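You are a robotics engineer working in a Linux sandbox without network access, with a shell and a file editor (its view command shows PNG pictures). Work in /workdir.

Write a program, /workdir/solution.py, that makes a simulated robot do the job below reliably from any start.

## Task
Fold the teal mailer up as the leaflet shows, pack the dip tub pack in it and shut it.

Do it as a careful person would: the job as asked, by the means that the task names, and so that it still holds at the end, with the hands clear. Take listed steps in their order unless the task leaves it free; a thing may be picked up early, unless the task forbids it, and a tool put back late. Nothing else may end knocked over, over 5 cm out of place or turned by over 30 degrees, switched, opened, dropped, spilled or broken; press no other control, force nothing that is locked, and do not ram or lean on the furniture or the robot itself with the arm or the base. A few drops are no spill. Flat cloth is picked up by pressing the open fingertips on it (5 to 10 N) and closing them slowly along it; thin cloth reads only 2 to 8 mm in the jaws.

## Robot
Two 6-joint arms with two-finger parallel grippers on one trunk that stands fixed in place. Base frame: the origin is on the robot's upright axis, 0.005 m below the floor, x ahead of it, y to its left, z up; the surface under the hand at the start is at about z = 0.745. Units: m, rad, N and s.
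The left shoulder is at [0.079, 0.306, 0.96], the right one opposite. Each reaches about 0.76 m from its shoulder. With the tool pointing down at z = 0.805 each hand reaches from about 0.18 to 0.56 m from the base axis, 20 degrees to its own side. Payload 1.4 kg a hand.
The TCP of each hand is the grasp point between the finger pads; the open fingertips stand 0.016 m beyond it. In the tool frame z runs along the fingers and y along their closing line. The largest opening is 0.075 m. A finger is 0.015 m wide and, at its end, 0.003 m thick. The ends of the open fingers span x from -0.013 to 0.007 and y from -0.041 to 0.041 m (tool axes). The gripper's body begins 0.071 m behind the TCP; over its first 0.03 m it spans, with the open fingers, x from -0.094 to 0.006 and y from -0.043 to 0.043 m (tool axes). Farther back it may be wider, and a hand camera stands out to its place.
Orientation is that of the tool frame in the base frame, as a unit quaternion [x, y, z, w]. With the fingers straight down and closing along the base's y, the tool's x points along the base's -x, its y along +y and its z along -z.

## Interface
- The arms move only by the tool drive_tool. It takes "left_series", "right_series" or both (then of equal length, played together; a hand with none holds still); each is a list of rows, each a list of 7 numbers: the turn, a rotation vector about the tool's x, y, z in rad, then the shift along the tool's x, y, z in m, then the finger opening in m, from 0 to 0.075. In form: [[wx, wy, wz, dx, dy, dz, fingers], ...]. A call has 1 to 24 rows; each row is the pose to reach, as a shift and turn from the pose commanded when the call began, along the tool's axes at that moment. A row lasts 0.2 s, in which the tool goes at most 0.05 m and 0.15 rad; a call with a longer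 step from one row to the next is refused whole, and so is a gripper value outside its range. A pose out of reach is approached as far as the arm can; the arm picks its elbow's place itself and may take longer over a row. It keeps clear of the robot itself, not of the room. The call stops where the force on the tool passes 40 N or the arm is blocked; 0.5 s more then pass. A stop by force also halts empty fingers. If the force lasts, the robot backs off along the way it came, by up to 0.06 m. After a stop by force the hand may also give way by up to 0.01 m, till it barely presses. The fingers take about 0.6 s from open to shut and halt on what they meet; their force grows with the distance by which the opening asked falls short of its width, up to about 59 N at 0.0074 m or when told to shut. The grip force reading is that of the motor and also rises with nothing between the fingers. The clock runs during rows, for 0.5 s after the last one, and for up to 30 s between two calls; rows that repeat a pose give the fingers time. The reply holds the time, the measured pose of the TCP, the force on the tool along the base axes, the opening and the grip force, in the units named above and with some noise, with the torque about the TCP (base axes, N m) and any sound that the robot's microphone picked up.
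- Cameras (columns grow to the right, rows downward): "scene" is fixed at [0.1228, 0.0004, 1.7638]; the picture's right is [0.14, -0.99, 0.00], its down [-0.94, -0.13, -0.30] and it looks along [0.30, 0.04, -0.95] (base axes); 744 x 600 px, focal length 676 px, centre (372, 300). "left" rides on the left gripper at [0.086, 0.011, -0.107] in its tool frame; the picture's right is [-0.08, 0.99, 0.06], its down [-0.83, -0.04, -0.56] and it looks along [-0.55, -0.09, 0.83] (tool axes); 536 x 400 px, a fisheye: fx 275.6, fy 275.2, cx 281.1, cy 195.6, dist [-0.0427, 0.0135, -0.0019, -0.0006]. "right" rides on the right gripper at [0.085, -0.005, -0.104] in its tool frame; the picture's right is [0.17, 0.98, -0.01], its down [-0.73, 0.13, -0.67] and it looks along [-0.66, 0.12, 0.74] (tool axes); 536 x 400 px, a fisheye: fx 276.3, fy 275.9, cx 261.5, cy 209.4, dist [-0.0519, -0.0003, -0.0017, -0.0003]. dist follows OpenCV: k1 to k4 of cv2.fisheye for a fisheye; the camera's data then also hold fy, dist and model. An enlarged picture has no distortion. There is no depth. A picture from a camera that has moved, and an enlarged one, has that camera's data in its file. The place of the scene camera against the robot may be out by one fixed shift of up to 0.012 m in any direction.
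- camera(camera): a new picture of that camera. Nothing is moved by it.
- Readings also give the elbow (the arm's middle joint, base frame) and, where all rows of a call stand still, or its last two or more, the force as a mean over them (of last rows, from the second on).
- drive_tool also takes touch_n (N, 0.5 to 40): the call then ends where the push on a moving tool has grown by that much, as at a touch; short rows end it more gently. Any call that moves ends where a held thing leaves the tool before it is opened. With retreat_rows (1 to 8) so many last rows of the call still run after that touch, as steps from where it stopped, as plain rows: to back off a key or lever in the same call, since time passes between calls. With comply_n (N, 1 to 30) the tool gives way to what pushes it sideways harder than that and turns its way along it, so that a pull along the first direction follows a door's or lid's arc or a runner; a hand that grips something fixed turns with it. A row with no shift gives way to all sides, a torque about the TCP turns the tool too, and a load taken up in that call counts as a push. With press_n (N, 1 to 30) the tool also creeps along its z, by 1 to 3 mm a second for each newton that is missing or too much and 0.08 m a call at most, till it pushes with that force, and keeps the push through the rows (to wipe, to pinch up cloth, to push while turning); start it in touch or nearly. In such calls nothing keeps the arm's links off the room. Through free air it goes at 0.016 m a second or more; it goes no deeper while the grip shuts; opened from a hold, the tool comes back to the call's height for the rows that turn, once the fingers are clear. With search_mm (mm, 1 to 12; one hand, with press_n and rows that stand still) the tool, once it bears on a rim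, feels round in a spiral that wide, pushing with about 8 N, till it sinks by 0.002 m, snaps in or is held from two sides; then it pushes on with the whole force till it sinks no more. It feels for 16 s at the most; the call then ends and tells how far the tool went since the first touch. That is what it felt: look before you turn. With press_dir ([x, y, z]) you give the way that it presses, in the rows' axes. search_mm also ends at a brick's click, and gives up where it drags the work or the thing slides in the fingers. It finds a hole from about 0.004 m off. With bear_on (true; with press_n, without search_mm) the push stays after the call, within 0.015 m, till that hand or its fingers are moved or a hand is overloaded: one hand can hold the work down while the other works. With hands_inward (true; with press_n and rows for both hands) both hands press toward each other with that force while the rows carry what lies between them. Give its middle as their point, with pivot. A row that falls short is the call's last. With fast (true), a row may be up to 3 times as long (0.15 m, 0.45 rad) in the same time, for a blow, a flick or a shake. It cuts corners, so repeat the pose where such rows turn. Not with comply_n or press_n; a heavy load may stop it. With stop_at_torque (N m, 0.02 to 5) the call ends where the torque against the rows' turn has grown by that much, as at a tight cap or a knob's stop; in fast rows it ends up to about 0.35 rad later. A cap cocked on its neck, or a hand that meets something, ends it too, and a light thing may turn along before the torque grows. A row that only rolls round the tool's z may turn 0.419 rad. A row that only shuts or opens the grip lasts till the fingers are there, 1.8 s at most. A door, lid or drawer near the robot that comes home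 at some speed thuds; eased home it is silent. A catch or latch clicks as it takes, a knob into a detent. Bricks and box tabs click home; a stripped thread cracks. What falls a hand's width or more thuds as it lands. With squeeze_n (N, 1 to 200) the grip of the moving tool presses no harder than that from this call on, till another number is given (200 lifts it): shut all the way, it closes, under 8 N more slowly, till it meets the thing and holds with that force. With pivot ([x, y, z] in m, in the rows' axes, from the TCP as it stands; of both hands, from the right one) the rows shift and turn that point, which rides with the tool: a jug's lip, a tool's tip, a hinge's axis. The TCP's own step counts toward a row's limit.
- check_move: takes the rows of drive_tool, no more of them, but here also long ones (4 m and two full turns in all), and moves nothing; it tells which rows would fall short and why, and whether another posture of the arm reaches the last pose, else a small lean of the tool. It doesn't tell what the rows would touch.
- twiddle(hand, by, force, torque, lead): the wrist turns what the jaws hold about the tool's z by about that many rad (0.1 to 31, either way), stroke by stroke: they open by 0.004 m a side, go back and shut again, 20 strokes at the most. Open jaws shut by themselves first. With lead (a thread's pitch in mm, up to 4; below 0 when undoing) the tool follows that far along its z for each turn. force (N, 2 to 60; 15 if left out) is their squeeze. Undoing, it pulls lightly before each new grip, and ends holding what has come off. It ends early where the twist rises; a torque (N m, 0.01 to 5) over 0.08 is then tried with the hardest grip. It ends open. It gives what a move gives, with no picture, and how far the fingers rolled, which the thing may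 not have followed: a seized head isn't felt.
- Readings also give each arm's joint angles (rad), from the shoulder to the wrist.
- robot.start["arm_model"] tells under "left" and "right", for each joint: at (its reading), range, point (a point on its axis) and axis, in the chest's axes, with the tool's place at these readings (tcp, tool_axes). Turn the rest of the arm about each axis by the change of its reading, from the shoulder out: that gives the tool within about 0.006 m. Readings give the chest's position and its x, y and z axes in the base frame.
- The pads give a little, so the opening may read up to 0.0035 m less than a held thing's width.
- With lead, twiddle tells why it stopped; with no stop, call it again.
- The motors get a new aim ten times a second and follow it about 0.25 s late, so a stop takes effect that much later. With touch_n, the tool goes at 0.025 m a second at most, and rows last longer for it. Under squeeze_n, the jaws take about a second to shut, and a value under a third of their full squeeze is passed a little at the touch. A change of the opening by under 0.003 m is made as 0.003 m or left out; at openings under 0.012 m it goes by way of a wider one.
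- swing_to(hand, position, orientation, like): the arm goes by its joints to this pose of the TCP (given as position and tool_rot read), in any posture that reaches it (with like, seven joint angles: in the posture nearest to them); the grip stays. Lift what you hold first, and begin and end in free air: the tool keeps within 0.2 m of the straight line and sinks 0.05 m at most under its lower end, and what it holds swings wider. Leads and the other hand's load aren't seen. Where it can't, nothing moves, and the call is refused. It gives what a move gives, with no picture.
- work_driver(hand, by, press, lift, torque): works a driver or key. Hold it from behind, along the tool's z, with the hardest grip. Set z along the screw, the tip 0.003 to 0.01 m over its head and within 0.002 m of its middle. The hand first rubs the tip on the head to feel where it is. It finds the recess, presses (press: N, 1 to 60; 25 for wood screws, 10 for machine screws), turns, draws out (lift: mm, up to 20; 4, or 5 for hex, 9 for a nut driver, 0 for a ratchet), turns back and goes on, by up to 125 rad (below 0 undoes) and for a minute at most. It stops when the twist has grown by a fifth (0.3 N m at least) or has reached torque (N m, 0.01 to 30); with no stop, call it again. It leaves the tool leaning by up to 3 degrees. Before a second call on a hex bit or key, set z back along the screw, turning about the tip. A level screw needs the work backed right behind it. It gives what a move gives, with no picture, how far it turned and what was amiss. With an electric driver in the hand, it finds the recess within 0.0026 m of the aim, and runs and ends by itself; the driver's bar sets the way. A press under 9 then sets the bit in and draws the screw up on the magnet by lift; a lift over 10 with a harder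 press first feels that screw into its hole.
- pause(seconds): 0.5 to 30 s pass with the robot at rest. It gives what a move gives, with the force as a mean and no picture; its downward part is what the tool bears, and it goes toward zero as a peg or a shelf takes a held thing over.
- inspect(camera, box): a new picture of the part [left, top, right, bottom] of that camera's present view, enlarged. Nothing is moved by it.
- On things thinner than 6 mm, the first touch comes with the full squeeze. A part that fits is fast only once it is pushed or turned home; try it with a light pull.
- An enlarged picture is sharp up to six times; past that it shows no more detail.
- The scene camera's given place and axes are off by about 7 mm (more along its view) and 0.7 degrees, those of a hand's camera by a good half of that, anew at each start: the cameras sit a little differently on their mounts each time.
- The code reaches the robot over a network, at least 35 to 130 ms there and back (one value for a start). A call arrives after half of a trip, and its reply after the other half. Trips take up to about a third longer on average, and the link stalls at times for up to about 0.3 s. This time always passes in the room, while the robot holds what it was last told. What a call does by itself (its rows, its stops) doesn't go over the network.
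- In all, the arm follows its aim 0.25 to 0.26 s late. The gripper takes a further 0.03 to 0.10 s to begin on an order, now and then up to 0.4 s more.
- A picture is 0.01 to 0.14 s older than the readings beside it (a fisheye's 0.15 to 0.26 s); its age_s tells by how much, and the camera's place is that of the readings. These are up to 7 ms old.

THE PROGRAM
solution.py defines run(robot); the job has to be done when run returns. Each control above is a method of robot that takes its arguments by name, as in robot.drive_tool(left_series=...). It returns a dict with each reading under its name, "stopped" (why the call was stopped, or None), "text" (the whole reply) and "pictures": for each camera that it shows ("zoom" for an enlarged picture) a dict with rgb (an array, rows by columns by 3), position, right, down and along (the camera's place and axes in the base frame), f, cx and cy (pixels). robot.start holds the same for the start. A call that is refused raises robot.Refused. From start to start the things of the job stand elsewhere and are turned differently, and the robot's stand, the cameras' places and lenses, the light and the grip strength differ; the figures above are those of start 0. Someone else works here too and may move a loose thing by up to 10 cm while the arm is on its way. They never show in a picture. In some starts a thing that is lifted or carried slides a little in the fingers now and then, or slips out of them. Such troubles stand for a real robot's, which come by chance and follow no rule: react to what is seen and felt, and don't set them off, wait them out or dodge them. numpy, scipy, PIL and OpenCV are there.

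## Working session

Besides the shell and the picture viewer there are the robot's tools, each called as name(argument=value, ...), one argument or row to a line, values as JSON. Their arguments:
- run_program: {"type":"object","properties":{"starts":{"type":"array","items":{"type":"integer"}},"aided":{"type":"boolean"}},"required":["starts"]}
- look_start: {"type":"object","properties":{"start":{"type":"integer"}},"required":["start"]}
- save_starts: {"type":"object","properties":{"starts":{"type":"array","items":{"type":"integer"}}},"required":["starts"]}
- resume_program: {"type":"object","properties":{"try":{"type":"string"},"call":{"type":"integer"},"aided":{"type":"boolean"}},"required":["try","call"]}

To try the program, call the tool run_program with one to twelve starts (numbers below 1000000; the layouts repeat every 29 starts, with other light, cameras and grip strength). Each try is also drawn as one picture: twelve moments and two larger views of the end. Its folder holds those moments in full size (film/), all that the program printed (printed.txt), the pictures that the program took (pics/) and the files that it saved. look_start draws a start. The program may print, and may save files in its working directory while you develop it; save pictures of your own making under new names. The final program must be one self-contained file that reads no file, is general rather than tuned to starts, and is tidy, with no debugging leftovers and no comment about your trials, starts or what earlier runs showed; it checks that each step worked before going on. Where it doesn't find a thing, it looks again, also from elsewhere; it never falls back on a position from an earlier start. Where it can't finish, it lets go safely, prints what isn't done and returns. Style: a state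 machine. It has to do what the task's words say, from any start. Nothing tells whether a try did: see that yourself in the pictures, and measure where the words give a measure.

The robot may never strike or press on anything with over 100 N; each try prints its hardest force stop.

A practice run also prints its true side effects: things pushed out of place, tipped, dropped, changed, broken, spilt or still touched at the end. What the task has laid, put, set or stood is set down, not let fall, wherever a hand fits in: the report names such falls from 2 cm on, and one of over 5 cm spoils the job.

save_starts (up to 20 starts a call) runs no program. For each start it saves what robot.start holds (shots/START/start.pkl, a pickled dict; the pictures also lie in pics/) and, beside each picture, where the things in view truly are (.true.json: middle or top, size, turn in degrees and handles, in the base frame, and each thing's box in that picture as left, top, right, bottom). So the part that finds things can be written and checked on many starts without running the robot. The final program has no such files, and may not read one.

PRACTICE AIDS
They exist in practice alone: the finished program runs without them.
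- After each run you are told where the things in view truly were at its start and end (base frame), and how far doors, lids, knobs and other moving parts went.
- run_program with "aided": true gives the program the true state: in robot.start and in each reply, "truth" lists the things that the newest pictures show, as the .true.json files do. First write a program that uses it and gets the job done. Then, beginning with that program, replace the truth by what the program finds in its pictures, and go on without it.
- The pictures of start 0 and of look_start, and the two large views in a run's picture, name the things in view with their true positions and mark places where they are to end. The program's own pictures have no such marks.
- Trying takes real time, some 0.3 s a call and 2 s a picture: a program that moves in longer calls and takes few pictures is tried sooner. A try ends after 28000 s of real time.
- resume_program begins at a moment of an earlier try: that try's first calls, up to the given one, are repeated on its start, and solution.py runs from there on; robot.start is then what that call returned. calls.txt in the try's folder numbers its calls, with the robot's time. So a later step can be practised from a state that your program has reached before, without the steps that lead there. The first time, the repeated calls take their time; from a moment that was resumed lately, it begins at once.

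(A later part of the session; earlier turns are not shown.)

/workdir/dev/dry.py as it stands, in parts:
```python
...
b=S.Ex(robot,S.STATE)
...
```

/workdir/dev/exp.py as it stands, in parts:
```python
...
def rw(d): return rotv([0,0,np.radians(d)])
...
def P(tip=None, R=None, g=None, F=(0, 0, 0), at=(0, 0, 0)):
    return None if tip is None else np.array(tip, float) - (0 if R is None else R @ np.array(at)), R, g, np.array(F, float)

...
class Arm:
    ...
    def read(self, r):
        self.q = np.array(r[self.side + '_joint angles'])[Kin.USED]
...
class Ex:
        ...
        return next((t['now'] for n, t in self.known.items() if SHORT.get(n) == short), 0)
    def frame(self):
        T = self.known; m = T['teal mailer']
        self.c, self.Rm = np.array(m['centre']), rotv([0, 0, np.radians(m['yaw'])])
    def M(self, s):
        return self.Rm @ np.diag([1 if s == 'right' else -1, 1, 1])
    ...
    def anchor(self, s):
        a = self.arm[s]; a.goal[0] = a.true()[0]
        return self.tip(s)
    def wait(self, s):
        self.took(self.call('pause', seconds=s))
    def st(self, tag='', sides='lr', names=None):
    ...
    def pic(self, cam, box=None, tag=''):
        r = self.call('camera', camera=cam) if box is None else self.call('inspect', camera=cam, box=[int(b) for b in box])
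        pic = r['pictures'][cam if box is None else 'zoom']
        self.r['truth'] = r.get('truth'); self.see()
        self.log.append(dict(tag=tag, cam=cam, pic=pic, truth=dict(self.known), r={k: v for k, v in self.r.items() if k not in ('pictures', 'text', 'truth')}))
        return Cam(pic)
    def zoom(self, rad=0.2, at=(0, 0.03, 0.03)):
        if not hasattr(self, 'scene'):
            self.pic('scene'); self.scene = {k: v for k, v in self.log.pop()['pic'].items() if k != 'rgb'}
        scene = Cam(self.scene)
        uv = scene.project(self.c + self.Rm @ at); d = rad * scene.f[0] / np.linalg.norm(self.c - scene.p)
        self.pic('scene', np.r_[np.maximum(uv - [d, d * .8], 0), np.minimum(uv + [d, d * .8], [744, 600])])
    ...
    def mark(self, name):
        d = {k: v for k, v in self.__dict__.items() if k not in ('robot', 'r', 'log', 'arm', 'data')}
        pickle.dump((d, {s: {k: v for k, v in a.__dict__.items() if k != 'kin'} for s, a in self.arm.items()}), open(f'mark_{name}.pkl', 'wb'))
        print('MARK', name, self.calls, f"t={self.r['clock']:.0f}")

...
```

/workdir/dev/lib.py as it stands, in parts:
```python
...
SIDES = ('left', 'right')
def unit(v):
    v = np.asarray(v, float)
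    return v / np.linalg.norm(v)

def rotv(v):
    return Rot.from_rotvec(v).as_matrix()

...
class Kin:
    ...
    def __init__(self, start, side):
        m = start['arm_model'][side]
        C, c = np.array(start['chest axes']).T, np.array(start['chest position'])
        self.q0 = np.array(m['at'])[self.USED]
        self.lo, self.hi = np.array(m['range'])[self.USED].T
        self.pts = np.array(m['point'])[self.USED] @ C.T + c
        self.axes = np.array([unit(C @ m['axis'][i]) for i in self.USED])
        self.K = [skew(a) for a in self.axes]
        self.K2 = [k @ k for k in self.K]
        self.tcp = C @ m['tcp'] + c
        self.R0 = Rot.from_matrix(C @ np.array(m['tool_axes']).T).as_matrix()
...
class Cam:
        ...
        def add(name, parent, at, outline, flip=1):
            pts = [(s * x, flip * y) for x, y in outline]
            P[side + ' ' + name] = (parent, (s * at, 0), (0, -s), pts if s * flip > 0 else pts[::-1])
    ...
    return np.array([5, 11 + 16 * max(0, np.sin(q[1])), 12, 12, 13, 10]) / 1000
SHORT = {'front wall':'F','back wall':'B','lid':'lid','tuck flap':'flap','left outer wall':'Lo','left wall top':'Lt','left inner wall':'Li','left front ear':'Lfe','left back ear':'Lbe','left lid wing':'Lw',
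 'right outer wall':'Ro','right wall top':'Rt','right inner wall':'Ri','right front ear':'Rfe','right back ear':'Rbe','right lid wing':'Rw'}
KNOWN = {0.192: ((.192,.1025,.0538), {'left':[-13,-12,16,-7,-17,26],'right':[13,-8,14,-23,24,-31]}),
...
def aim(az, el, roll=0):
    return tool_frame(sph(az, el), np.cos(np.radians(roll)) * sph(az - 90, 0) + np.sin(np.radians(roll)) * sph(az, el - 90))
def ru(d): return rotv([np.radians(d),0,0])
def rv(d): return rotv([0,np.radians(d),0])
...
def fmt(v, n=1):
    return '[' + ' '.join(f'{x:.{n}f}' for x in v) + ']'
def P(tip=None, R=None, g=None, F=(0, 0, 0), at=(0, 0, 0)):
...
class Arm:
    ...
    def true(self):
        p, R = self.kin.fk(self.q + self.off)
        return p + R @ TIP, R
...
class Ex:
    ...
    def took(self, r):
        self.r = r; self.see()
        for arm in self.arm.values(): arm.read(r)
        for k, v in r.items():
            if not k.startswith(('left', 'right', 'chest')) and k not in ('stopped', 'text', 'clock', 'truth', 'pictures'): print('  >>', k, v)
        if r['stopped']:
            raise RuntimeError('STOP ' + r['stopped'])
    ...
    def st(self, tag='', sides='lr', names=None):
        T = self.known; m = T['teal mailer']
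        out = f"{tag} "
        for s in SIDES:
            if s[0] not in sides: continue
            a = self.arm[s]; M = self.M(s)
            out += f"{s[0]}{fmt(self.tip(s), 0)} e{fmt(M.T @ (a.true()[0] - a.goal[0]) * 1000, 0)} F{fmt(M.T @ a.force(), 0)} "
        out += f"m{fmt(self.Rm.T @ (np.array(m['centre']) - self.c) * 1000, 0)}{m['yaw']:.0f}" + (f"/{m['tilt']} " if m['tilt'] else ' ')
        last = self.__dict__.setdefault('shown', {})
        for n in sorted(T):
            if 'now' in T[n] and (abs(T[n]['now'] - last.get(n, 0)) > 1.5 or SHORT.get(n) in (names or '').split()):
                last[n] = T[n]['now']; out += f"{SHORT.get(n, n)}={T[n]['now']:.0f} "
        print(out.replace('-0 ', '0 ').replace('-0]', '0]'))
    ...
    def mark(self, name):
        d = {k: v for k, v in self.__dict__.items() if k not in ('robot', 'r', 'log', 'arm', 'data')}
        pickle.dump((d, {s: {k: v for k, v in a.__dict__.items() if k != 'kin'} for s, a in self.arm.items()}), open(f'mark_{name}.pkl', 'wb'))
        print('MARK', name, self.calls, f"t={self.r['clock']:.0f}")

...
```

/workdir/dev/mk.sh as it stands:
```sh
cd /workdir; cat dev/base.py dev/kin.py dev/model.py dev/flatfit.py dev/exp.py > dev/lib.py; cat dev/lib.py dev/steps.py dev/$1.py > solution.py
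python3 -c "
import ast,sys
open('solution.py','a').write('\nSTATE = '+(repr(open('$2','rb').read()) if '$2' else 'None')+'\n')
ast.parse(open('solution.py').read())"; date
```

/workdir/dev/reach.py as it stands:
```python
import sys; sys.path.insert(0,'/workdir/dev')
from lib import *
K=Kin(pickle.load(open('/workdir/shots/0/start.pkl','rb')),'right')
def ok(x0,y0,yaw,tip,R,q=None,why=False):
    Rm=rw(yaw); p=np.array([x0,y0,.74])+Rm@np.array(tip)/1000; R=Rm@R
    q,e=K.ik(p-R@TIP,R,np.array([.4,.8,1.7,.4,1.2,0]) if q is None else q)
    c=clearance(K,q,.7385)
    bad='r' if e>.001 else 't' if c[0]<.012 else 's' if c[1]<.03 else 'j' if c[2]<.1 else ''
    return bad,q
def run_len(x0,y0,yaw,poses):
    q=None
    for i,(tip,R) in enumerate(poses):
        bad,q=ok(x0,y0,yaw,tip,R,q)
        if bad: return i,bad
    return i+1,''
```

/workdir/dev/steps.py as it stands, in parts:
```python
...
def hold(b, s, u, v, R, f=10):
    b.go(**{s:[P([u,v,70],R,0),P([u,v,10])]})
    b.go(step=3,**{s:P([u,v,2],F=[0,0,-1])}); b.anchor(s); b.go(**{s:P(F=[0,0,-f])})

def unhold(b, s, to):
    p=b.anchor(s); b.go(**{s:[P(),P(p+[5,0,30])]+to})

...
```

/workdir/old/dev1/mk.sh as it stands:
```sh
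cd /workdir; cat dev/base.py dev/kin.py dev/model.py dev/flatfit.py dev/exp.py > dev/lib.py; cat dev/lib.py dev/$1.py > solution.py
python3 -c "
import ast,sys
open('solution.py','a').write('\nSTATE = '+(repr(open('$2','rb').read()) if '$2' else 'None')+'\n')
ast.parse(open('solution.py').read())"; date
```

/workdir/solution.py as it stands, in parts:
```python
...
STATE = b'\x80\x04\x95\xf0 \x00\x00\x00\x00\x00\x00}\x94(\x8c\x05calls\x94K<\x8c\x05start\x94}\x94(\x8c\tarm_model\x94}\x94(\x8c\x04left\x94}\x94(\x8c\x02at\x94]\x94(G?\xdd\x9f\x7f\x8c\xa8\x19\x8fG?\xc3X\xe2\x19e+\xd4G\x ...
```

View /workdir/start0/pics/000_scene.png

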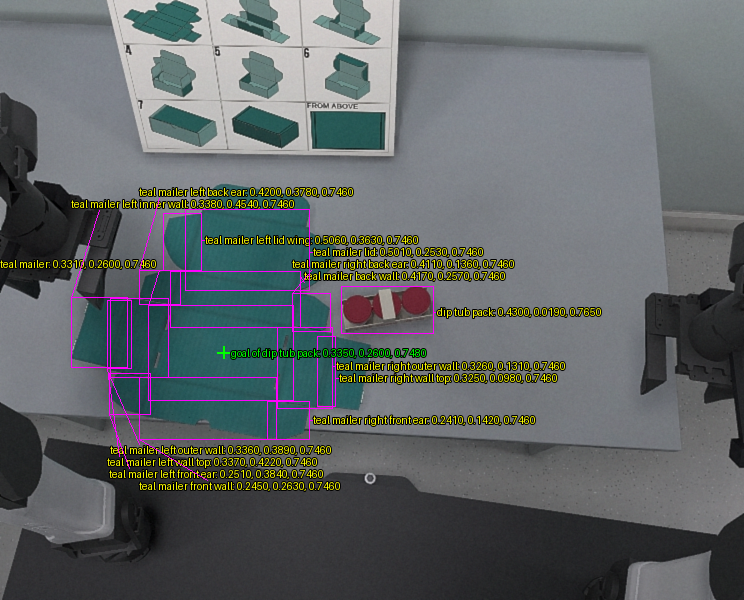

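```bash
cd /workdir && ls view pics runs/036_start1 runs/036_start1/pics runs/034_start1/pics; cat runs/036_start1/printed.txt; cat runs/035_start1/printed.txt; cat runs/034_start1/printed.txt
```

```text
pics:

runs/034_start1/pics:
044_right.json
044_right.png
050_right.json
050_right.png
063_scene.json
063_scene.png
064_zoom.json
064_zoom.png
071_zoom.json
071_zoom.png

runs/036_start1:
calls.txt
film
film.png
log.pkl
mark_back.pkl
mark_free.pkl
pics
printed.txt
solution.py

runs/036_start1/pics:
112_zoom.json
112_zoom.png
116_zoom.json
116_zoom.png
121_zoom.json
121_zoom.png

view:
a.jpg
all0.jpg
all1.jpg
all2.jpg
cal.pkl
rel m[1 6 6]-89/7 Ro=28 
flat r[142 -3 -6] e[4 -3 -8] F[1 0 -1] m[2 -1 -6]-88 Ro=0 
rel m[2 0 5]-88/12 Ro=10 
flat r[141 -4 -4] e[3 -4 -6] F[0 0 -2] m[3 -1 -6]-88 Ro=2 
rel m[3 0 4]-88/11 Ro=10 
MARK free 76 t=107
  WARN right table 10 shelf 51 joint 0.46 [0.3 0.7 2.6 -0.8 0.9 1.1] 
hold l[254 1 138] e[0 -1 -2] F[0 0 1] r[75 -34 -9] e[3 -4 -7] F[1 -1 -11] m[0 -2 -10]-88 Rt=0 
under l[112 169 6] e[8 9 0] F[-3 -1 -1] m[2 2 -10]-91 Lw=2 
45 l[105 146 69] e[9 14 -4] F[-2 -2 1] m[2 1 -1]-90/5 B=28 Lw=15 lid=6 Rbe=3 Rfe=4 
85 l[91 68 106] e[3 2 -2] F[-1 0 0] m[2 1 -10]-90 B=9 Lw=27 lid=-1 Rbe=1 Rfe=1 
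128 l[88 -11 90] e[0 0 0] F[0 0 0] r[77 -35 -10] e[4 -5 -7] F[-1 -1 -13] m[2 1 -10]-90 
  WARN right table 3 shelf 47 joint 0.37 [-0.2 0.2 2.6 0.1 0.7 0.5] 
unheld l[88 -10 90] e[0 1 0] F[0 0 0] m[2 2 -3]-90/8 
148 l[88 -38 63] e[0 0 1] F[-1 0 0] m[2 2 -3]-90/8 
rel m[2 2 -3]-90/8 
MARK back 102 t=145
under l[109 164 4] e[5 1 -2] F[-2 1 0] r[127 -6 21] e[0 0 0] F[-2 0 -3] m[0 0 0]-89 Ro=35 
45 l[105 144 72] e[7 9 -3] F[-2 -1 0] r[128 -9 21] e[0 -3 0] F[-2 0 -3] m[2 -4 18]-88/10 B=22 Lw=8 lid=3 Rbe=6 Rfe=9 Ro=45 
85 l[93 72 107] e[2 5 -4] F[0 0 2] r[127 -11 20] e[0 -5 0] F[-2 0 -3] m[0 -8 0]-88 B=9 Lw=18 lid=-1 Rbe=0 Rfe=0 Ro=35 
moved l[91 66 111] e[0 -1 0] F[0 0 1] r[127 -7 21] e[-1 -2 0] F[0 0 0] m[-1 -5 0]-88 B=10 
115 l[92 10 103] e[1 1 -1] F[-1 0 -1] r[127 -7 21] e[0 -1 -1] F[0 0 -2] m[-1 -5 0]-88 
148 l[92 -40 65] e[1 0 0] F[0 0 0] r[127 -7 21] e[0 -1 -1] F[0 0 -2] m[-1 -5 0]-88 
held l[92 -40 65] e[1 1 0] F[0 0 0] r[127 -7 21] e[0 -1 -1] F[0 0 -2] m[-1 -5 0]-88 
rel l[167 91 105] e[1 0 0] F[0 0 0] r[127 -7 21] e[0 -1 -1] F[0 0 -2] m[-1 -4 0]-88 
MARK back 81 t=113
  WARN left table 19 shelf 20 joint 0.26 [0.6 0.8 2.6 -1.1 1.1 1.2] 
ERR RuntimeError("CHECK left hand would fall short: ro(row 1: the arm would meet the robot's body; short by 0.014 m and 0.017 rad; another postu of 8") main b.go(left=[P([20,-w-H-15,40]),P([12,-w-H-10,3])]); b.st('pre')
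err l[165 -122 71] e[153 -7 68] F[-294 117 -197] r[127 -7 21] e[0 -1 -1] F[0 0 -2] m[-1 -4 0]-88 
push r[211 0 -2] e[0 0 0] F[-3 0 -1] m[2 2 0]-90 
up r[207 -1 24] e[0 -1 0] F[-3 0 0] m[2 2 0]-90 Ri=6 Ro=7 Rt=7 
rel r[224 0 2] e[3 0 -1] F[0 0 1] m[2 2 0]-90 Ri=1 Ro=1 Rt=1 
MARK lift 31 t=42
  WARN right table 11 shelf 78 joint 0.53 [-0.2 0.8 2.2 0.1 0.5 0.0] 
scoop r[192 -1 6] e[-1 -1 1] F[-1 0 0] m[2 2 0]-90 Ri=2 Ro=4 Rt=2 
arc r[176 -1 62] e[1 -1 -1] F[-1 0 0] m[2 2 0]-90 Ri=7 Ro=29 Rt=8 
in r[127 -3 23] e[2 -3 -4] F[-2 0 0] m[2 2 0]-90 Ri=1 Ro=32 Rt=2 
pinch r[130 -2 21] e[2 -2 -2] F[-1 0 0] m[2 2 0]-90 Ro=35 
0.0023
MARK pinch 47 t=62
rock r[115 48 60] e[-4 16 2] F[0 -3 -1] m[-4 32 33]-88/35 B=31 lid=4 Ro=50 
back r[118 -4 33] e[0 -4 1] F[-1 1 -2] m[1 0 2]-89/1 B=13 lid=1 Ro=53 
rock r[112 -11 48] e[-6 -23 -8] F[-3 7 -9] m[-9 4 24]-89/28 F=28 
back r[118 2 33] e[0 2 1] F[0 0 -1] m[-1 6 2]-90/1 F=13 
MARK rocked 60 t=80
```

```bash
cd /workdir
cat > dev/t7.py <<'E'
from reach import *
def L(x0,y0,yaw,poses): return run_len(x0,-y0,-180-yaw,poses)
for a,w,H in ((96,51,54),(104,59,65)):
  end=H+2*w-3+H-6
  arc=lambda t,r: np.array([w,0,0])+rv(-t)@[r,0,0]
  S={'hold':(run_len,[[([-w+15,0,2],aim(az,55))] for az in (10,30)]),
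   'lift':(L,[[(arc(t,end),rv(-t)@ru(l)@aim(0,86)) for t in (0,10,20,30)] for l in (0,20)]),
   'twist':(run_len,[[([w+H+20,0,40],rv(-30)@aim(l,0))]+[(arc(t,15),rv(-t)@aim(l,0)) for t in range(35,146,10)] for l in (0,15,30)]),
   'push':(L,[[([w+end+10,0,5],aim(l,33)),([w+end-40,0,5],aim(l,33)),(arc(45,60),aim(l,33)),(arc(90,55),aim(l,40)),(arc(145,55),aim(l,70))] for l in (0,20)])}
  print('H',H,list(S))
  for yaw in (-90,-105,-120,-135):
    for x0 in (.31,.36):
      print(yaw,x0,' | '.join(f'{y0}: '+' '.join(''.join(f(x0,y0,yaw,p)[1] or '.' for p in ps) for f,ps in S.values()) for y0 in (-.1,-.05,0,.05,.1)))
E
cd dev && python3 t7.py
```

```text
H 54 ['hold', 'lift', 'twist', 'push']
-90 0.31 -0.1: .. .s r.s .. | -0.05: .. .s rrs .. | 0: .. .s jjs .. | 0.05: .. .s rjs .. | 0.1: .. .s rrs ..
-90 0.36 -0.1: .. .. r.. .. | -0.05: .. .. rr. .. | 0: .. .. rrr .. | 0.05: .. .. rrr .. | 0.1: .. .. rrr ..
-105 0.31 -0.1: .. .. ssr .. | -0.05: .. .. ssr .. | 0: .. .. ssr .. | 0.05: .. .. ssr .. | 0.1: .. .. ssr r.
-105 0.36 -0.1: .. .. rrs .. | -0.05: .. .. jrr .. | 0: .. .. rjr j. | 0.05: .. .. rrr r. | 0.1: .. .. rrr r.
-120 0.31 -0.1: .. .. srr r. | -0.05: .. .. rrr r. | 0: .. .. rrr r. | 0.05: .. .. rrr rj | 0.1: .j .. rrs rr
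-120 0.36 -0.1: .. .. ssr r. | -0.05: .. .. srr r. | 0: .. .. srr rr | 0.05: .. .. srr rr | 0.1: .. .. sss rr
-135 0.31 -0.1: .. .. rrr rr | -0.05: .r .. rrr rr | 0: .r .. rrr rr | 0.05: .r .. rrr rr | 0.1: .r .. rsr rr
-135 0.36 -0.1: .. r. rrr rr | -0.05: .. r. rrr rr | 0: .r r. rrr rr | 0.05: .r .. rrs rr | 0.1: .r .. sss rr
H 65 ['hold', 'lift', 'twist', 'push']
-90 0.31 -0.1: .. .s r.s .. | -0.05: .. .s jjs .. | 0: .. .s rjs .. | 0.05: .. .s rrs .. | 0.1: .. .s rrs ..
-90 0.36 -0.1: .. .. r.. .. | -0.05: .. .. rr. .. | 0: .. .. rrr .. | 0.05: .. .. rrr .. | 0.1: .. .. rrr j.
-105 0.31 -0.1: .. .. ssr .. | -0.05: .. .. ssr .. | 0: .. .. ssr j. | 0.05: .. .. srr r. | 0.1: .. .. srr r.
-105 0.36 -0.1: .. .. rss .. | -0.05: .. .. jsr j. | 0: .. .. rsr r. | 0.05: .. .. rsr r. | 0.1: .. .. jsr rr
-120 0.31 -0.1: .. .. srr r. | -0.05: .. .. rrr r. | 0: .. .. rrr rr | 0.05: .. .. rrr rr | 0.1: .j .. rrr rr
-120 0.36 -0.1: .. .. ssr rr | -0.05: .. .. srr rr | 0: .. .. srr rr | 0.05: .. .. srr rr | 0.1: .. .. srr rr
-135 0.31 -0.1: .. r. rrr rr | -0.05: .r .. rrr rr | 0: .r .. rrr rr | 0.05: .r .. rrr rr | 0.1: .r .. rsr rr
-135 0.36 -0.1: .. r. rrr rr | -0.05: .. r. rrr rr | 0: .r r. rrr rr | 0.05: .r r. rrs rr | 0.1: .r r. rsr rr
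```

```bash
cd /workdir && python3 - <<'E'
s=open('dev/exp.py').read()
s=s.replace("""    def frame(self):
        T = self.known; m = T['teal mailer']
        self.c, self.Rm = np.array(m['centre']), rotv([0, 0, np.radians(m['yaw'])])
""","""    def frame(self, turn=None):
        T = self.known; m = T['teal mailer']
        self.turn = self.__dict__.get('turn', 0) if turn is None else turn
        self.z0 = self.__dict__.get('z0', m['centre'][2])
        self.c, self.Rm = np.array([*m['centre'][:2], self.z0]), rw(m['yaw'] + self.turn)
""")
open('dev/exp.py','w').write(s)
s=open('dev/steps.py').read()
s+='''
def drag2(b, x, y, yaw, u=42):
    b.frame(); y0=b.known['teal mailer']['yaw']; d=(yaw-y0+180)%360-180
    b.Rm=rw(-90-d/2); R=aim(15,58,-40)
    b.go(joint=b.__dict__.pop('far',False), **{s:P([u+10,0,50],R,0) for s in SIDES})
    b.go(**{s:[P([u,0,8]),P([u,0,3],F=[0,0,-1]),P(F=[0,0,-4])] for s in SIDES})
    c0=b.c; b.c=np.array([x,y,b.c[2]]); b.Rm=rw(-90+d/2); e=unit(b.c-c0)
    b.go(step=8,**{s:P([u,0,3],R,F=[0,0,-4]+2*b.M(s).T@e) for s in SIDES})
    b.go(**{s:[P(),P([u+10,0,50])] for s in SIDES}); b.pic('scene'); b.st('drag','')
'''
open('dev/steps.py','w').write(s)
E
cat > dev/e13.py <<'E'
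def main(b, a, w, H):
    print(b.known['dip tub pack']['centre'], b.c)
    b.far=True
    drag2(b,.33,.12,-45); drag2(b,.33,.1,0); drag2(b,.33,-.02,0)
    b.frame(-90); b.mark('turned')
    end=w+H+2*w-3+H-6
    hold(b,'right',-w+18,0,aim(15,55)); b.st('hold','r')
    go=lambda ws,**k: b.go(**k,left=ws)
    go([P([100,0,70]),P([end+15,0,50],aim(0,86),0),P([end+6,0,5])])
    go([P([end+5,0,-2.5],F=[0,0,-1]),P([end-3,0,-2.5],F=[-1.5,0,-1])],step=3)
    b.anchor('left'); go(P(F=[-3,0,-.5])); p=b.anchor('left'); b.st('push','l'); b.mark('edge')
    A=lambda t,f: P([w,0,0]+rv(-t)@(p-[w,0,0]),rv(-t*.7)@aim(0,86),F=rv(-t)@[-f,0,0])
    for t in (8,16,24,32):
        go([A(t-4,3),A(t,3)],step=4); b.st(f'up{t}','l')
    b.wait(4); b.zoom(.3)
    go([A(t,2.5) for t in (28,24,20,16,12)]+[A(12,0)],step=6); b.st('down','l')
    go(P(b.anchor('left')+[25,0,0])); b.st('rel','l')
    unhold(b,'right',[P([w+H+40,0,60])]); b.pic('scene'); b.st('free'); b.mark('set')
E
sh dev/mk.sh e13 && python3 dev/dry.py 1
```

```text
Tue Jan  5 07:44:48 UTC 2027
[0.604, -0.197, 0.756] [0.304 0.076 0.737]
  WARN right table 105 shelf 20 joint 0.19 [0.9 0.4 2.3 -0.0 1.5 0.9] b.go(joint=b.__dict__.pop('far',False), **{s:P([u+10,0,50],R,0) for s 
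  WARN right table 58 shelf 3 joint 0.78 [0.9 0.6 2.3 -0.2 1.6 0.9] b.go(**{s:[P([u,0,8]),P([u,0,3],F=[0,0,-1]),P(F=[0,0,-4])] for s in SI
  WARN right table 58 shelf 15 joint 0.84 [0.7 0.9 1.5 0.4 1.1 0.0] b.go(step=8,**{s:P([u,0,3],R,F=[0,0,-4]+2*b.M(s).T@e) for s in SIDES})
  WARN left table 58 shelf 29 joint 0.42 [0.2 0.1 2.6 -0.0 1.3 0.3] b.go(**{s:[P(),P([u+10,0,50])] for s in SIDES}); b.pic('scene'); b.st(
  WARN right table 105 shelf 20 joint 0.71 [1.0 0.4 2.3 0.0 1.8 1.4] b.go(joint=b.__dict__.pop('far',False), **{s:P([u+10,0,50],R,0) for s 
  WARN right table 58 shelf 0 joint 0.71 [1.0 0.5 2.3 -0.1 1.8 1.4] b.go(**{s:[P([u,0,8]),P([u,0,3],F=[0,0,-1]),P(F=[0,0,-4])] for s in SI
  WARN left table 58 shelf 9 joint 0.30 [0.5 0.3 2.7 -0.5 1.6 0.9] b.go(step=8,**{s:P([u,0,3],R,F=[0,0,-4]+2*b.M(s).T@e) for s in SIDES})
  WARN right table 58 shelf 0 joint 0.73 [0.7 1.1 1.1 0.8 1.0 -0.5] b.go(step=8,**{s:P([u,0,3],R,F=[0,0,-4]+2*b.M(s).T@e) for s in SIDES})
  WARN left table 58 shelf 6 joint 0.30 [0.5 0.0 2.7 -0.2 1.6 0.8] b.go(**{s:[P(),P([u+10,0,50])] for s in SIDES}); b.pic('scene'); b.st(
  WARN left table 105 shelf 21 joint 0.34 [0.4 0.6 1.8 0.8 1.0 -0.9] b.go(joint=b.__dict__.pop('far',False), **{s:P([u+10,0,50],R,0) for s 
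  WARN right table 105 shelf 20 joint 0.71 [1.0 0.4 2.3 0.0 1.8 1.4] b.go(joint=b.__dict__.pop('far',False), **{s:P([u+10,0,50],R,0) for s 
  WARN right table 58 shelf 0 joint 0.71 [1.0 0.5 2.3 -0.1 1.8 1.4] b.go(**{s:[P([u,0,8]),P([u,0,3],F=[0,0,-1]),P(F=[0,0,-4])] for s in SI
  WARN left table 58 shelf 9 joint 0.62 [0.9 0.5 2.4 -0.3 1.8 1.2] b.go(step=8,**{s:P([u,0,3],R,F=[0,0,-4]+2*b.M(s).T@e) for s in SIDES})
  WARN right table 58 shelf 0 joint 0.75 [0.5 0.9 1.6 0.7 1.0 -0.7] b.go(step=8,**{s:P([u,0,3],R,F=[0,0,-4]+2*b.M(s).T@e) for s in SIDES})
  WARN left table 58 shelf 6 joint 0.63 [0.9 0.3 2.4 -0.1 1.8 1.2] b.go(**{s:[P(),P([u+10,0,50])] for s in SIDES}); b.pic('scene'); b.st(
unreachable right [0.3431 0.0491 0.8031] [ 1.0119  0.4436  2.2023 -0.0083  2.0696  2.0295] b.go(**{s:[P([u,v,70],R,0),P([u,v,10])]})
```

```bash
cd /workdir && mkdir -p old/dev2 && cp dev/* old/dev2/ 2>/dev/null; cd dev && rm e[0-9]*.py && cat > base.py <<'E'
import pickle
from collections import namedtuple

import cv2
import numpy as np
from scipy.optimize import least_squares
from scipy.spatial.transform import Rotation
np.set_printoptions(precision=2, suppress=True, linewidth=200)

SIDES = ('left', 'right')
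OTHER = {'left': 'right', 'right': 'left'}
SIGN = {'left': -1, 'right': 1}
UP = np.array([0.0, 0.0, 1.0])


def vec(*values):
    return np.array(values, float)


def unit(v):
    return np.asarray(v, float) / (np.linalg.norm(v) + 1e-12)


def skew(a):
    return np.array([[0, -a[2], a[1]], [a[2], 0, -a[0]], [-a[1], a[0], 0]])


def exp_rot(v):
    angle = np.linalg.norm(v) + 1e-12
    K = skew(np.asarray(v) / angle)
    return np.eye(3) + np.sin(angle) * K + (1 - np.cos(angle)) * K @ K


def log_rot(R):
    return Rotation.from_matrix(R).as_rotvec()


def rot_x(degrees):
    return exp_rot([np.radians(degrees), 0, 0])


def rot_y(degrees):
    return exp_rot([0, np.radians(degrees), 0])


def rot_z(degrees):
    return exp_rot([0, 0, np.radians(degrees)])


def tool_axes(z, x):
    z = unit(z)
    x = unit(np.asarray(x, float) - z * np.dot(x, z))
    return np.column_stack([x, np.cross(z, x), z])


def aim(heading, dip, roll=0):
    """A tool that points inward (-x), turned toward +y by heading and down by dip; roll lifts its camera."""
    level = tool_axes([-1, 0, 0], [0, -1, 0])
    return rot_z(-heading) @ rot_y(-dip) @ rot_x(-roll) @ level
E
cat > arm.py <<'E'

TIP = vec(0, 0, 16)
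STIFFNESS = vec(80, 80, 80, 10, 10, 10) * 1000
DROOP = vec(0, -2.5, -2.5, 0, -1, -1.5) / 1000
HULL = vec([-94, 20, -60], [-94, -20, -60], [88, 0, -124], [-94, 45, -116], [-94, -45, -116],
           [6, 45, -87], [6, -45, -87], [6, 45, -116], [6, -45, -116], [-44, 0, -186])
OVER_TABLE = vec(12, 12, 40, 12, 12, 12, 12, 12, 12, 47, 47, 47, 47)
OFF_SHELF = vec(*[32] * 9, 53, 53, 53, 53)
CARRIED_BY = np.vstack([np.ones((len(HULL), 6)), np.tri(6, k=-1)[3:]])
EXACT, IN_PLANE, LOOSE = vec(600, 600, 600), vec(600, 10, 600), vec(10, 10, 10)
EASY_POSTURE = {'right': vec(0.6, 0.8, 1.3, 0.8, 1.57, 0), 'left': vec(0.6, 0.8, 1.3, 0.8, 1.57, 0)}

Goal = namedtuple('Goal', 'point axes gap force at firm', defaults=(None, None, None, np.zeros(3), None, None))


class Trouble(Exception):
    """A step did not go as planned."""


class Frame:
    """A place to describe motions from. Its axes may be mirrored, so that one description serves both hands."""

    def __init__(self, origin, axes):
        self.origin, self.axes = np.array(origin, float), np.array(axes, float)

    def world(self, point):
        return self.origin + np.asarray(point, float) @ self.axes.T

    def local(self, point):
        return (point - self.origin) @ self.axes

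    def __call__(self, point=None, axes=None, gap=None, force=(0, 0, 0), at=None, firm=None):
        if axes is not None:
            axes = tool_axes(self.axes @ axes[:, 2], self.axes @ axes[:, 0])
        if point is not None:
            point = self.world(point)
            at = np.zeros(3) if at is None else at * vec(1, np.sign(np.linalg.det(self.axes)), 1)
        return Goal(point, axes, gap, self.axes @ force, at, firm)


class Arm:
    def __init__(self, start, side):
        model, self.side = start['arm_model'][side], side
        chest, turn = vec(*start['chest position']) * 1000, np.array(start['chest axes']).T
        joints = {key: np.delete(model[key], 2, 0) for key in ('at', 'range', 'point', 'axis')}
        self.zero = joints['at']
        self.low, self.high = joints['range'].T
        self.low[1] = max(self.low[1], -0.25)
        self.points = joints['point'] * 1000 @ turn.T + chest
        self.axes = np.array([unit(turn @ axis) for axis in joints['axis']])
        self.tool = Rotation.from_matrix(turn @ np.array(model['tool_axes']).T).as_matrix()
        self.tip = turn @ model['tcp'] * 1000 + chest + self.tool @ TIP
        self.offset = np.zeros(6)

    def chain(self, q):
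        R, shift, points, axes = np.eye(3), np.zeros(3), np.zeros((6, 3)), np.zeros((6, 3))
        for i in range(6):
            points[i], axes[i] = R @ self.points[i] + shift, R @ self.axes[i]
            R = R @ exp_rot(self.axes[i] * (q[i] - self.zero[i]))
            shift = points[i] - R @ self.points[i]
        return R @ self.tip + shift, R @ self.tool, points, axes

    def pose(self, q=None):
        return self.chain(self.q + self.offset if q is None else q)[:2]

    def levers(self, q):
        tip, _, points, axes = self.chain(q)
        return np.cross(axes, tip - points)

    def read(self, reply):
        self.q = np.delete(reply[self.side + '_joint angles'], 2)
        self.gap = reply[self.side + '_grip_width'] * 1000

    def restart(self, command):
        self.command, self.way = command, np.sign(command - self.q)
        self.goal = Goal(*self.pose(), self.gap, np.zeros(3), np.zeros(3), LOOSE)

    def misfit(self, q, goal):
        """How far a posture is from the goal, and how deep in the table, the robot's shelf and the joints' ends."""
        tip, R, points, axes = self.chain(q)
        point = tip + R @ goal.at
        hull = np.vstack([tip + HULL @ R.T, points[3:]])
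        moves = np.cross(axes, hull[:, None] - points) * CARRIED_BY[..., None]
        low = np.minimum(hull[:, 2] - self.table - OVER_TABLE, 0)
        away = np.column_stack([np.maximum(hull[:, 0] - 138, 0), 0 * low, np.maximum(hull[:, 2] - 822, 0)])
        distance = np.linalg.norm(away, axis=1) + 1e-9
        near = np.minimum(distance - 20 - OFF_SHELF, 0)
        past = q - np.clip(q, self.low + self.offset + 0.09, self.high + self.offset - 0.09)
        errors = np.r_[3 * (point - goal.point), goal.firm * log_rot(goal.axes.T @ R), low, near, 300 * past]
        half = goal.axes @ exp_rot(errors[3:6] / goal.firm / 2)
        slopes = np.vstack([3 * np.cross(axes, point - points).T, goal.firm[:, None] * (axes @ half).T,
                            moves[..., 2] * (low < 0)[:, None],
                            np.einsum('ijk,ik->ij', moves, away) * ((near < 0) / distance)[:, None],
                            np.diag(300 * (past != 0))])
        return errors, slopes

    def solve(self, goal, q):
        """The true joint angles that meet a goal best, and what they leave unmet (mm)."""
        errors, slopes = self.misfit(q, goal)
        damping = 30.0
        for _ in range(150):
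            step = -np.linalg.solve(slopes.T @ slopes + damping * np.eye(6), slopes.T @ errors)
            if np.abs(step).max() < 1e-4:
                break
            trial = q + step * min(1, 0.3 / np.abs(step).max())
            e, s = self.misfit(trial, goal)
            trial = trial - np.linalg.solve(s.T @ s + 3000 * np.eye(6), s.T @ e)
            e, s = self.misfit(trial, goal)
            if e @ e < errors @ errors:
                q, errors, slopes, damping = trial, e, s, damping / 3
            else:
                damping = damping * 5 + 30
        return q, np.linalg.norm(errors * np.r_[np.ones(3), goal.firm > 100, np.ones(len(errors) - 6)])

    def slack(self, q):
        return vec(5, 11 + 16 * max(0, np.sin(q[1])), 12, 12, 13, 10) / 1000

    def push(self):
        """The force that the fingertips exert, from how far the joints trail their command."""
        band = self.slack(self.q)
        lag = (self.command - self.q - DROOP) / band - self.way
        return np.linalg.lstsq(self.levers(self.q) / (STIFFNESS * band)[:, None], lag, rcond=None)[0]

    def plan(self, goals, step, by_joints=False):
        """Rows of (joint readings, gap, force) through the goals, and the last goal as it will be met."""
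        last, q, rows = self.goal, self.q + self.offset, []
        for goal in goals:
            if goal.axes is not None and goal.firm is None:
                goal = goal._replace(firm=LOOSE)
            goal = wanted = Goal(*[old if new is None else new for old, new in zip(last, goal)])
            begin = q
            end, unmet = self.solve(goal, EASY_POSTURE[self.side] if by_joints else q)
            if unmet > 6:
                raise Trouble(f'the {self.side} hand cannot reach {goal.point.round()}' + f' {end} {unmet:.0f}')
            goal = goal._replace(axes=self.pose(end)[1])
            note(self, wanted, goal, end)
            turn = log_rot(last.axes.T @ goal.axes)
            swing = np.abs(end - begin)
            count = max(1, np.linalg.norm(goal.point - last.point) / step, np.linalg.norm(turn) / 0.1,
                        np.linalg.norm(goal.force - last.force) / 2.5, abs(goal.gap - last.gap) / 20,
                        by_joints * max(swing[:3].sum() / 0.07, swing.sum() / 0.13))
            for t in np.linspace(0, 1, int(np.ceil(count)) + 1)[1:]:
                between = Goal(*[a + (b - a) * t for a, b in zip(last, goal)])
                between = between._replace(axes=last.axes @ exp_rot(turn * t), firm=np.minimum(last.firm, goal.firm))
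                q = begin + (end - begin) * t if by_joints or t == 1 else self.solve(between, q)[0]
                rows.append((q - self.offset, between.gap, between.force))
            last = goal
        return rows, last

    def commands(self, rows):
        """Joint commands that lead the soft, sticking joints along the rows, in steps that the robot accepts."""
        q, last, commands = self.q, self.command, []
        for wanted, gap, force in rows:
            change = wanted - q
            moves = (np.abs(change) > 0.002) | (change * self.way > 0)
            self.way, q = np.where(moves, np.sign(change), self.way), np.where(moves, wanted, q)
            command = wanted + DROOP + self.way * self.slack(q) + self.levers(wanted) @ force / STIFFNESS
            command = np.clip(command, self.low + 0.01, self.high - 0.01)
            (p0, R0), (p1, R1) = self.pose(last), self.pose(command)
            count = int(max(np.linalg.norm(p1 - p0) / 45, np.linalg.norm(log_rot(R0.T @ R1)) / 0.14)) + 1
            commands += [(last + (command - last) * (i + 1) / count, gap) for i in range(count)]
            last = command
        return commands

    def series(self, commands):
        """The commands as rows for drive_tool."""
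        p0, R0 = self.pose(self.command)
        rows = []
        for q, gap in commands:
            p, R = self.pose(q)
            shift = R0.T @ (p - R @ TIP - p0) + TIP
            rows.append(np.r_[log_rot(R0.T @ R), shift / 1000, np.clip(gap, 0, 75) / 1000].tolist())
        return rows


class Hands:
    def __init__(self, robot, start):
        self.robot = robot
        self.arms = {side: Arm(start, side) for side in SIDES}
        self.take(robot.start)
        for arm in self.arms.values():
            arm.restart(arm.q)

    def take(self, reply):
        self.reply = reply
        for arm in self.arms.values():
            arm.read(reply)
        heard(self, reply)

    def go(self, goals, step=30, by_joints=False):
        """Move one hand or both through their goals, step mm a row."""
        plans = {side: self.arms[side].plan(path, step, by_joints) for side, path in goals.items()}
        commands = {side: self.arms[side].commands(rows) for side, (rows, _) in plans.items()}
        count = max(map(len, commands.values())) + 1
        for first in range(0, count, 24):
            parts = {side: [rows[min(i, len(rows) - 1)] for i in range(first, min(first + 24, count))]
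                     for side, rows in commands.items()}
            series = {side + '_series': self.arms[side].series(part) for side, part in parts.items()}
            text = self.robot.check_move(**series)['text']
            if 'short' in text:
                raise Trouble('the robot is in its own way' + text[:30] + text[text.find('('):][:90])
            self.take(self.robot.drive_tool(**series))
            for side, part in parts.items():
                self.arms[side].command = part[-1][0]
            if self.reply['stopped']:
                raise Trouble('a move was stopped: ' + self.reply['stopped'])
        for side, (_, goal) in plans.items():
            self.arms[side].goal = goal

    def move(self, side, *goals, **options):
        self.go({side: goals}, **options)

    def settle(self, side):
        """Accept the place where the hand has come to rest as its goal."""
        arm = self.arms[side]
        tip, R = arm.pose()
        arm.goal = arm.goal._replace(point=tip + R @ arm.goal.at)
        return arm.goal.point

    def wait(self, seconds):
        self.take(self.robot.pause(seconds=seconds))

    def park(self, side):
        arm = self.arms[side]
        position, R = vec(200, -500 * SIGN[side], 980), tool_axes(-UP, [-0.6, SIGN[side], 0])
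        self.take(self.robot.swing_to(hand=side, position=(position / 1000).tolist(),
                                      orientation=Rotation.from_matrix(R).as_quat().tolist()))
        arm.restart(arm.solve(Goal(position, R, at=-TIP, firm=EXACT), arm.q)[0])
E
cat > cam.py <<'E'


class Camera:
    def __init__(self, picture):
        self.rgb = picture.get('rgb')
        self.position = vec(*picture['position']) * 1000
        self.axes = Rotation.from_matrix(np.column_stack([picture[k] for k in ('right', 'down', 'along')])).as_matrix()
        self.focal = vec(picture['f'], picture.get('fy', picture['f']))
        self.centre = vec(picture['cx'], picture['cy']) - 0.5
        self.fisheye = np.r_[1, picture['dist']][::-1] if picture.get('model') == 'fisheye' else None

    def bulge(self, angle):
        return np.polyval(self.fisheye, np.minimum(angle, 1.4) ** 2)

    def pixels(self, X):
        """Pixels of points given in the camera's own axes."""
        if self.fisheye is None:
            return X[..., :2] / np.maximum(X[..., 2:], 1e-3) * self.focal + self.centre
        r = np.hypot(X[..., 0], X[..., 1]) + 1e-12
        angle = np.arctan2(r, X[..., 2])
        return X[..., :2] * (angle * self.bulge(angle) / r)[..., None] * self.focal + self.centre

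    def rays(self, pixels):
        """Directions of pixels, in the camera's own axes."""
        m = (np.asarray(pixels, float) - self.centre) / self.focal
        r = np.linalg.norm(m, axis=-1) + 1e-12
        angle = np.arctan(r)
        for _ in range(0 if self.fisheye is None else 12):
            angle = r / self.bulge(angle)
        return np.concatenate([m * (np.sin(angle) / r)[..., None], np.cos(angle)[..., None]], -1)

    def project(self, points):
        return self.pixels((points - self.position) @ self.axes)

    def on_level(self, pixels, z):
        rays = self.rays(pixels) @ self.axes.T
        return self.position + rays * ((z - self.position[2]) / rays[..., 2])[..., None]
E
cat > exp.py <<'E'

import inspect, traceback
MOCK = False
SHORT = {'front wall':'F','back wall':'B','lid':'lid','tuck flap':'flap','left outer wall':'Lo','left wall top':'Lt','left inner wall':'Li','left front ear':'Lfe','left back ear':'Lbe','left lid wing':'Lw',
 'right outer wall':'Ro','right wall top':'Rt','right inner wall':'Ri','right front ear':'Rfe','right back ear':'Rbe','right lid wing':'Rw'}
KNOWN = {0.192: ((192,102.5,53.8), {'left':[-13,-12,16,-7,-17,26],'right':[13,-8,14,-23,24,-31]}),
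         0.207: ((207,115,58.3), {'left':[-10,13,-16,25,8,18],'right':[4,16,-21,29,22,-47]}),
         0.202: ((202,110,64.8), {'left':[-18,22,-21,32,2,14],'right':[5,23,-35,51,60,23]})}
TRUTH = {}
def fmt(v, n=0):
    return ('[' + ' '.join(f'{x:.{n}f}' for x in v) + ']').replace('-0 ', '0 ').replace('-0]', '0]')
def where():
    return next((f'{f.function}: ' + f.code_context[0].strip()[:60] if f.code_context else f'{f.function}:{f.lineno}') for f in inspect.stack()[3:] if f.function not in ('go', 'move', '<lambda>', '<dictcomp>', 'plan'))
NOTED = set()
def note(arm, wanted, goal, q):
    d = np.degrees(log_rot(wanted.axes.T @ goal.axes))
    if MOCK and np.linalg.norm(d) > 8 and (arm.side, where()) not in NOTED:
        NOTED.add((arm.side, where())); print('  dev', arm.side[0], fmt(d), fmt(q, 1), where())
def heard(h, r):
    TRUTH.update({t['name'].replace('teal mailer ', ''): t for t in r.get('truth') or []})
    for k, v in r.items():
        if not k.startswith(('left', 'right', 'chest')) and k not in ('stopped', 'text', 'clock', 'truth', 'pictures', 'arm_model'): print('  >>', k, v)

class Counted:
    def __init__(self, robot): self.r, self.calls, self.start = robot, 0, robot.start
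    def __getattr__(self, name):
        if name != 'Refused': self.calls += 1
        return getattr(self.r, name)

class Ex(Hands):
    def __init__(self, robot, state):
        robot = Counted(robot); self.log = []
        if state:
            d, arms, t = pickle.loads(state); self.__dict__.update(d); TRUTH.update(t); robot.calls = self.calls
        else:
            self.start = {k: robot.start[k] for k in ('arm_model', 'chest axes', 'chest position')}
            self.scene = {k: v for k, v in robot.start['pictures']['scene'].items() if k != 'rgb'}
        Hands.__init__(self, robot, self.start)
        if state:
            for s in SIDES: self.arms[s].__dict__.update(arms[s]); self.arms[s].goal = Goal(*self.arms[s].goal)
        else:
            m = TRUTH['teal mailer']; self.dims, offs = KNOWN[m['size'][0]]; self.z0 = m['centre'][2] * 1000; self.shown = {}; self.turn = 0
            for s, a in self.arms.items(): a.offset = np.array(offs[s]) / 1000; a.table = self.z0 - 1.5; a.restart(a.q)
            self.frame()
    def frame(self, turn=None):
        m = TRUTH['teal mailer']; self.turn = self.turn if turn is None else turn
        self.at(*np.array(m['centre'][:2]) * 1000, m['yaw'] + self.turn)
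    def at(self, x, y, yaw):
        self.c, self.yaw = vec(x, y, self.z0), yaw
    def pretend(self, x, y, yaw):
        if MOCK: TRUTH['teal mailer'].update(centre=[x / 1000, y / 1000, self.z0 / 1000], yaw=yaw)
    def F(self, s):
        return Frame(self.c, rot_z(self.yaw) @ np.diag([SIGN[s], 1, 1]))
    def hand(self, s):
        return self.F(s), (lambda *g, **k: self.move(s, *g, **k))
    def anchor(self, s):
        return self.F(s).local(self.settle(s))
    def ang(self, short):
        return next((t['now'] for n, t in TRUTH.items() if SHORT.get(n) == short), 0)
    def st(self, tag='', sides='', names=''):
        m = TRUTH['teal mailer']; out = f"{tag} "
        for s in SIDES:
            if s[0] not in sides[:1] and sides != 'lr': continue
            a = self.arms[s]; F = self.F(s); tip, R = a.pose(); p = tip + R @ a.goal.at
            out += f"{s[0]}{fmt(F.local(p))} e{fmt((p - a.goal.point) @ F.axes)} F{fmt(a.push() @ F.axes)} " + (f'g{a.gap:.1f} ' if a.gap > .3 else '')
        out += f"m{fmt(self.F('right').local(np.array(m['centre']) * 1000))}{m['yaw']:.0f}" + (f"/{m['tilt']} " if m['tilt'] else ' ')
        for n, t in sorted(TRUTH.items()):
            if 'now' in t and (abs(t['now'] - self.shown.get(n, 0)) > 1.9 or SHORT.get(n) in names.split()):
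                self.shown[n] = t['now']; out += f"{SHORT.get(n, n)}={t['now']:.0f} "
        print(out)
    def pic(self, cam, box=None, tag=''):
        r = self.robot.camera(camera=cam) if box is None else self.robot.inspect(camera=cam, box=[int(b) for b in box])
        pic = r['pictures'][cam if box is None else 'zoom']; heard(self, r)
        self.log.append(dict(tag=tag, cam=cam, pic=pic, truth=dict(TRUTH), q={s: (a.q, a.way, a.gap) for s, a in self.arms.items()}))
    def zoom(self, rad=200, at=(0, 0, 30)):
        scene = Camera(self.scene)
        uv = scene.project(self.F('right').world(at)); d = rad * scene.focal[0] / np.linalg.norm(self.c - scene.position)
        self.pic('scene', np.r_[np.maximum(uv - [d, d * .8], 0), np.minimum(uv + [d, d * .8], [744, 600])])
    def mark(self, name):
        self.calls = self.robot.calls
        d = {k: v for k, v in self.__dict__.items() if k not in ('robot', 'reply', 'log', 'arms')}
        pickle.dump((d, {s: dict(a.__dict__, goal=tuple(a.goal)) for s, a in self.arms.items()}, TRUTH), open(f'mark_{name}.pkl', 'wb'))
        print('MARK', name, self.calls, f"t={self.reply['clock']:.0f}")

def run(robot):
    b = Ex(robot, STATE)
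    try:
        main(b, b.dims[0] / 2, b.dims[1] / 2, b.dims[2])
        if MOCK: print('dry ok')
    except Exception as e:
        tb = [f for f in traceback.extract_tb(e.__traceback__) if f.name not in ('go', 'move', 'plan', '<lambda>', '<dictcomp>') and 'solution' in f.filename]
        print('ERR', repr(e)[:220], tb[-1].name, tb[-1].line[:90]); b.st('err', 'lr')
    if not MOCK: pickle.dump(b.log, open('log.pkl', 'wb'))
E
cat > mk.sh <<'E'
cd /workdir; cat dev/base.py dev/arm.py dev/cam.py dev/exp.py > dev/lib.py; cat dev/lib.py dev/steps.py dev/$1.py > solution.py
python3 -c "
import ast,sys
open('solution.py','a').write('\nSTATE = '+(repr(open('$2','rb').read()) if '$2' else 'None')+'\n')
ast.parse(open('solution.py').read())"; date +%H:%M; python3 dev/dry.py ${3:-1}
E
cat > dry.py <<'E'
"""python3 dev/dry.py start: kinematic dry run of solution.py"""
import sys,json,glob,pickle,os,numpy as np
sys.path.insert(0,'/workdir'); import solution as S
S.MOCK=True
n=int(sys.argv[1]); start=pickle.load(open(f'/workdir/shots/{n}/start.pkl','rb'))
start['truth']=json.load(open(glob.glob(f'/workdir/shots/{n}/pics/*scene*.true.json')[0]))['things'] if not S.STATE else None
class Fake: pass
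robot=Fake(); robot.start=start
def go(self,goals,step=30,by_joints=False):
    for s,p in goals.items():
        a=self.arms[s]; rows,a.goal=a.plan(p,step,by_joints)
        j=np.abs(np.diff([a.q]+[r[0] for r in rows],axis=0)).max()
        if j>.4: print('  JUMP',s,round(j,2),S.traceback.extract_stack()[-4].line[:70])
        a.q=rows[-1][0]; a.gap=a.goal.gap
def park(self,s):
    a=self.arms[s]; a.q=a.solve(S.Goal(S.vec(200,-500*S.SIGN[s],980),S.tool_axes(-S.UP,[-.6,S.SIGN[s],0]),at=-S.TIP,firm=S.EXACT),S.vec(0,.3,1.6,1,1.57,0))[0]; a.restart(a.q)
S.Ex.go=go; S.Ex.park=park
for f in ('pic','zoom','mark','st','wait'): setattr(S.Ex,f,lambda *a,**k:None)
S.run(robot)
E
cat > steps.py <<'E'

def drag(b, x, y, yaw, u=42, far=False):
    b.frame(); d=(yaw-TRUTH['teal mailer']['yaw']+180)%360-180
    b.yaw=-90-d/2; R=aim(10,62,-20)
    b.go({s:[b.F(s)([u+10,0,50],R,0)] for s in SIDES},by_joints=far)
    b.go({s:[b.F(s)([u,0,8],R),b.F(s)([u,0,3],force=[0,0,-1]),b.F(s)(force=[0,0,-4])] for s in SIDES})
    c0=b.c; b.at(x,y,-90+d/2); e=unit(b.c-c0)
    b.go({s:[b.F(s)([u,0,3],R,force=[0,0,-4]+2*e@b.F(s).axes)] for s in SIDES},step=8)
    b.go({s:[Goal(),b.F(s)([u+10,0,50])] for s in SIDES}); b.pic('scene'); b.st('drag'); b.pretend(x,y,yaw)

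def hold(b, s, u, v, R, f=10, h=50):
    P,go=b.hand(s)
    go(P(vec(u,v,10)-R[:,2]*h,R,0),P([u,v,10],R)); go(P([u,v,2],force=[0,0,-1]),step=3); b.anchor(s); go(P(force=[0,0,-f]))

def unhold(b, s, *to, h=40):
    P,go=b.hand(s); p=b.anchor(s); go(P(),P(p+[0,0,5]),P(p+[0,0,5]-b.arms[s].goal.axes[:,2]@P.axes*h),*to)

def arc(h, t, r, v=0, n=0):
    return vec(h,v,0)+rot_y(-t)@[r,0,n]
E
cat > e13.py <<'E'
def main(b, a, w, H):
    drag(b,330,120,-45,far=True); drag(b,330,100,0); drag(b,330,-20,0)
    b.frame(-90); b.mark('turned')
    end=w+H+2*w-3+H-6
    P,go=b.hand('left'); R=aim(0,86)
    go(P([100,0,70]),P([end+15,0,50],R,0,firm=EXACT),P([end+6,0,5]))
    hold(b,'right',-w+18,0,aim(15,55)); b.st('hold','r')
    go(P([end+5,0,-2.5],force=[0,0,-1]),P([end-3,0,-2.5],force=[-1.5,0,-1]),step=3)
    b.anchor('left'); go(P(force=[-3,0,-.5])); p=b.anchor('left'); b.st('push','l'); b.mark('edge')
    A=lambda t,f: P(arc(w,t,*(p-[w,0,0])),rot_y(-t*.7)@R,force=rot_y(-t)@[-f,0,0],firm=IN_PLANE)
    for t in (8,16,24,32):
        go(A(t-4,3),A(t,3),step=4); b.st(f'up{t}','l')
    b.wait(4); b.zoom(300)
    go(*[A(t,2.5) for t in (28,24,20,16,12)],A(12,0),step=6); b.st('down','l')
    go(P(b.anchor('left')+[25,0,0])); b.st('rel','l')
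    unhold(b,'right',b.F('right')([w+H+40,0,60])); b.pic('scene'); b.st('free'); b.mark('set')
E
cd ..; python3 -c "
import sys; sys.path.insert(0,'old/dev2'); import lib as o; sys.path.insert(0,'dev'); import base as n
print(abs(o.aim(20,50,30)-n.aim(20,50,30)).max())"; time sh dev/mk.sh e13
```

```text
1.5685230891904212e-12
07:45
dry ok
real	0m1.124s
user	0m1.268s
sys	0m0.042s
```

```bash
cd /workdir && sed -i 's/hull\[:, 0\] - 138/hull[:, 0] - 148/; s/hull\[:, 2\] - 822/hull[:, 2] - 832/; s/distance - 20 - OFF_SHELF/distance - OFF_SHELF/; s/OFF_SHELF = vec(\*\[32\] \* 9, 53, 53, 53, 53)/OFF_SHELF = vec(*[44] * 9, 63, 63, 63, 63)/' dev/arm.py && sh dev/mk.sh e13
```

```text
07:47
dry ok
```

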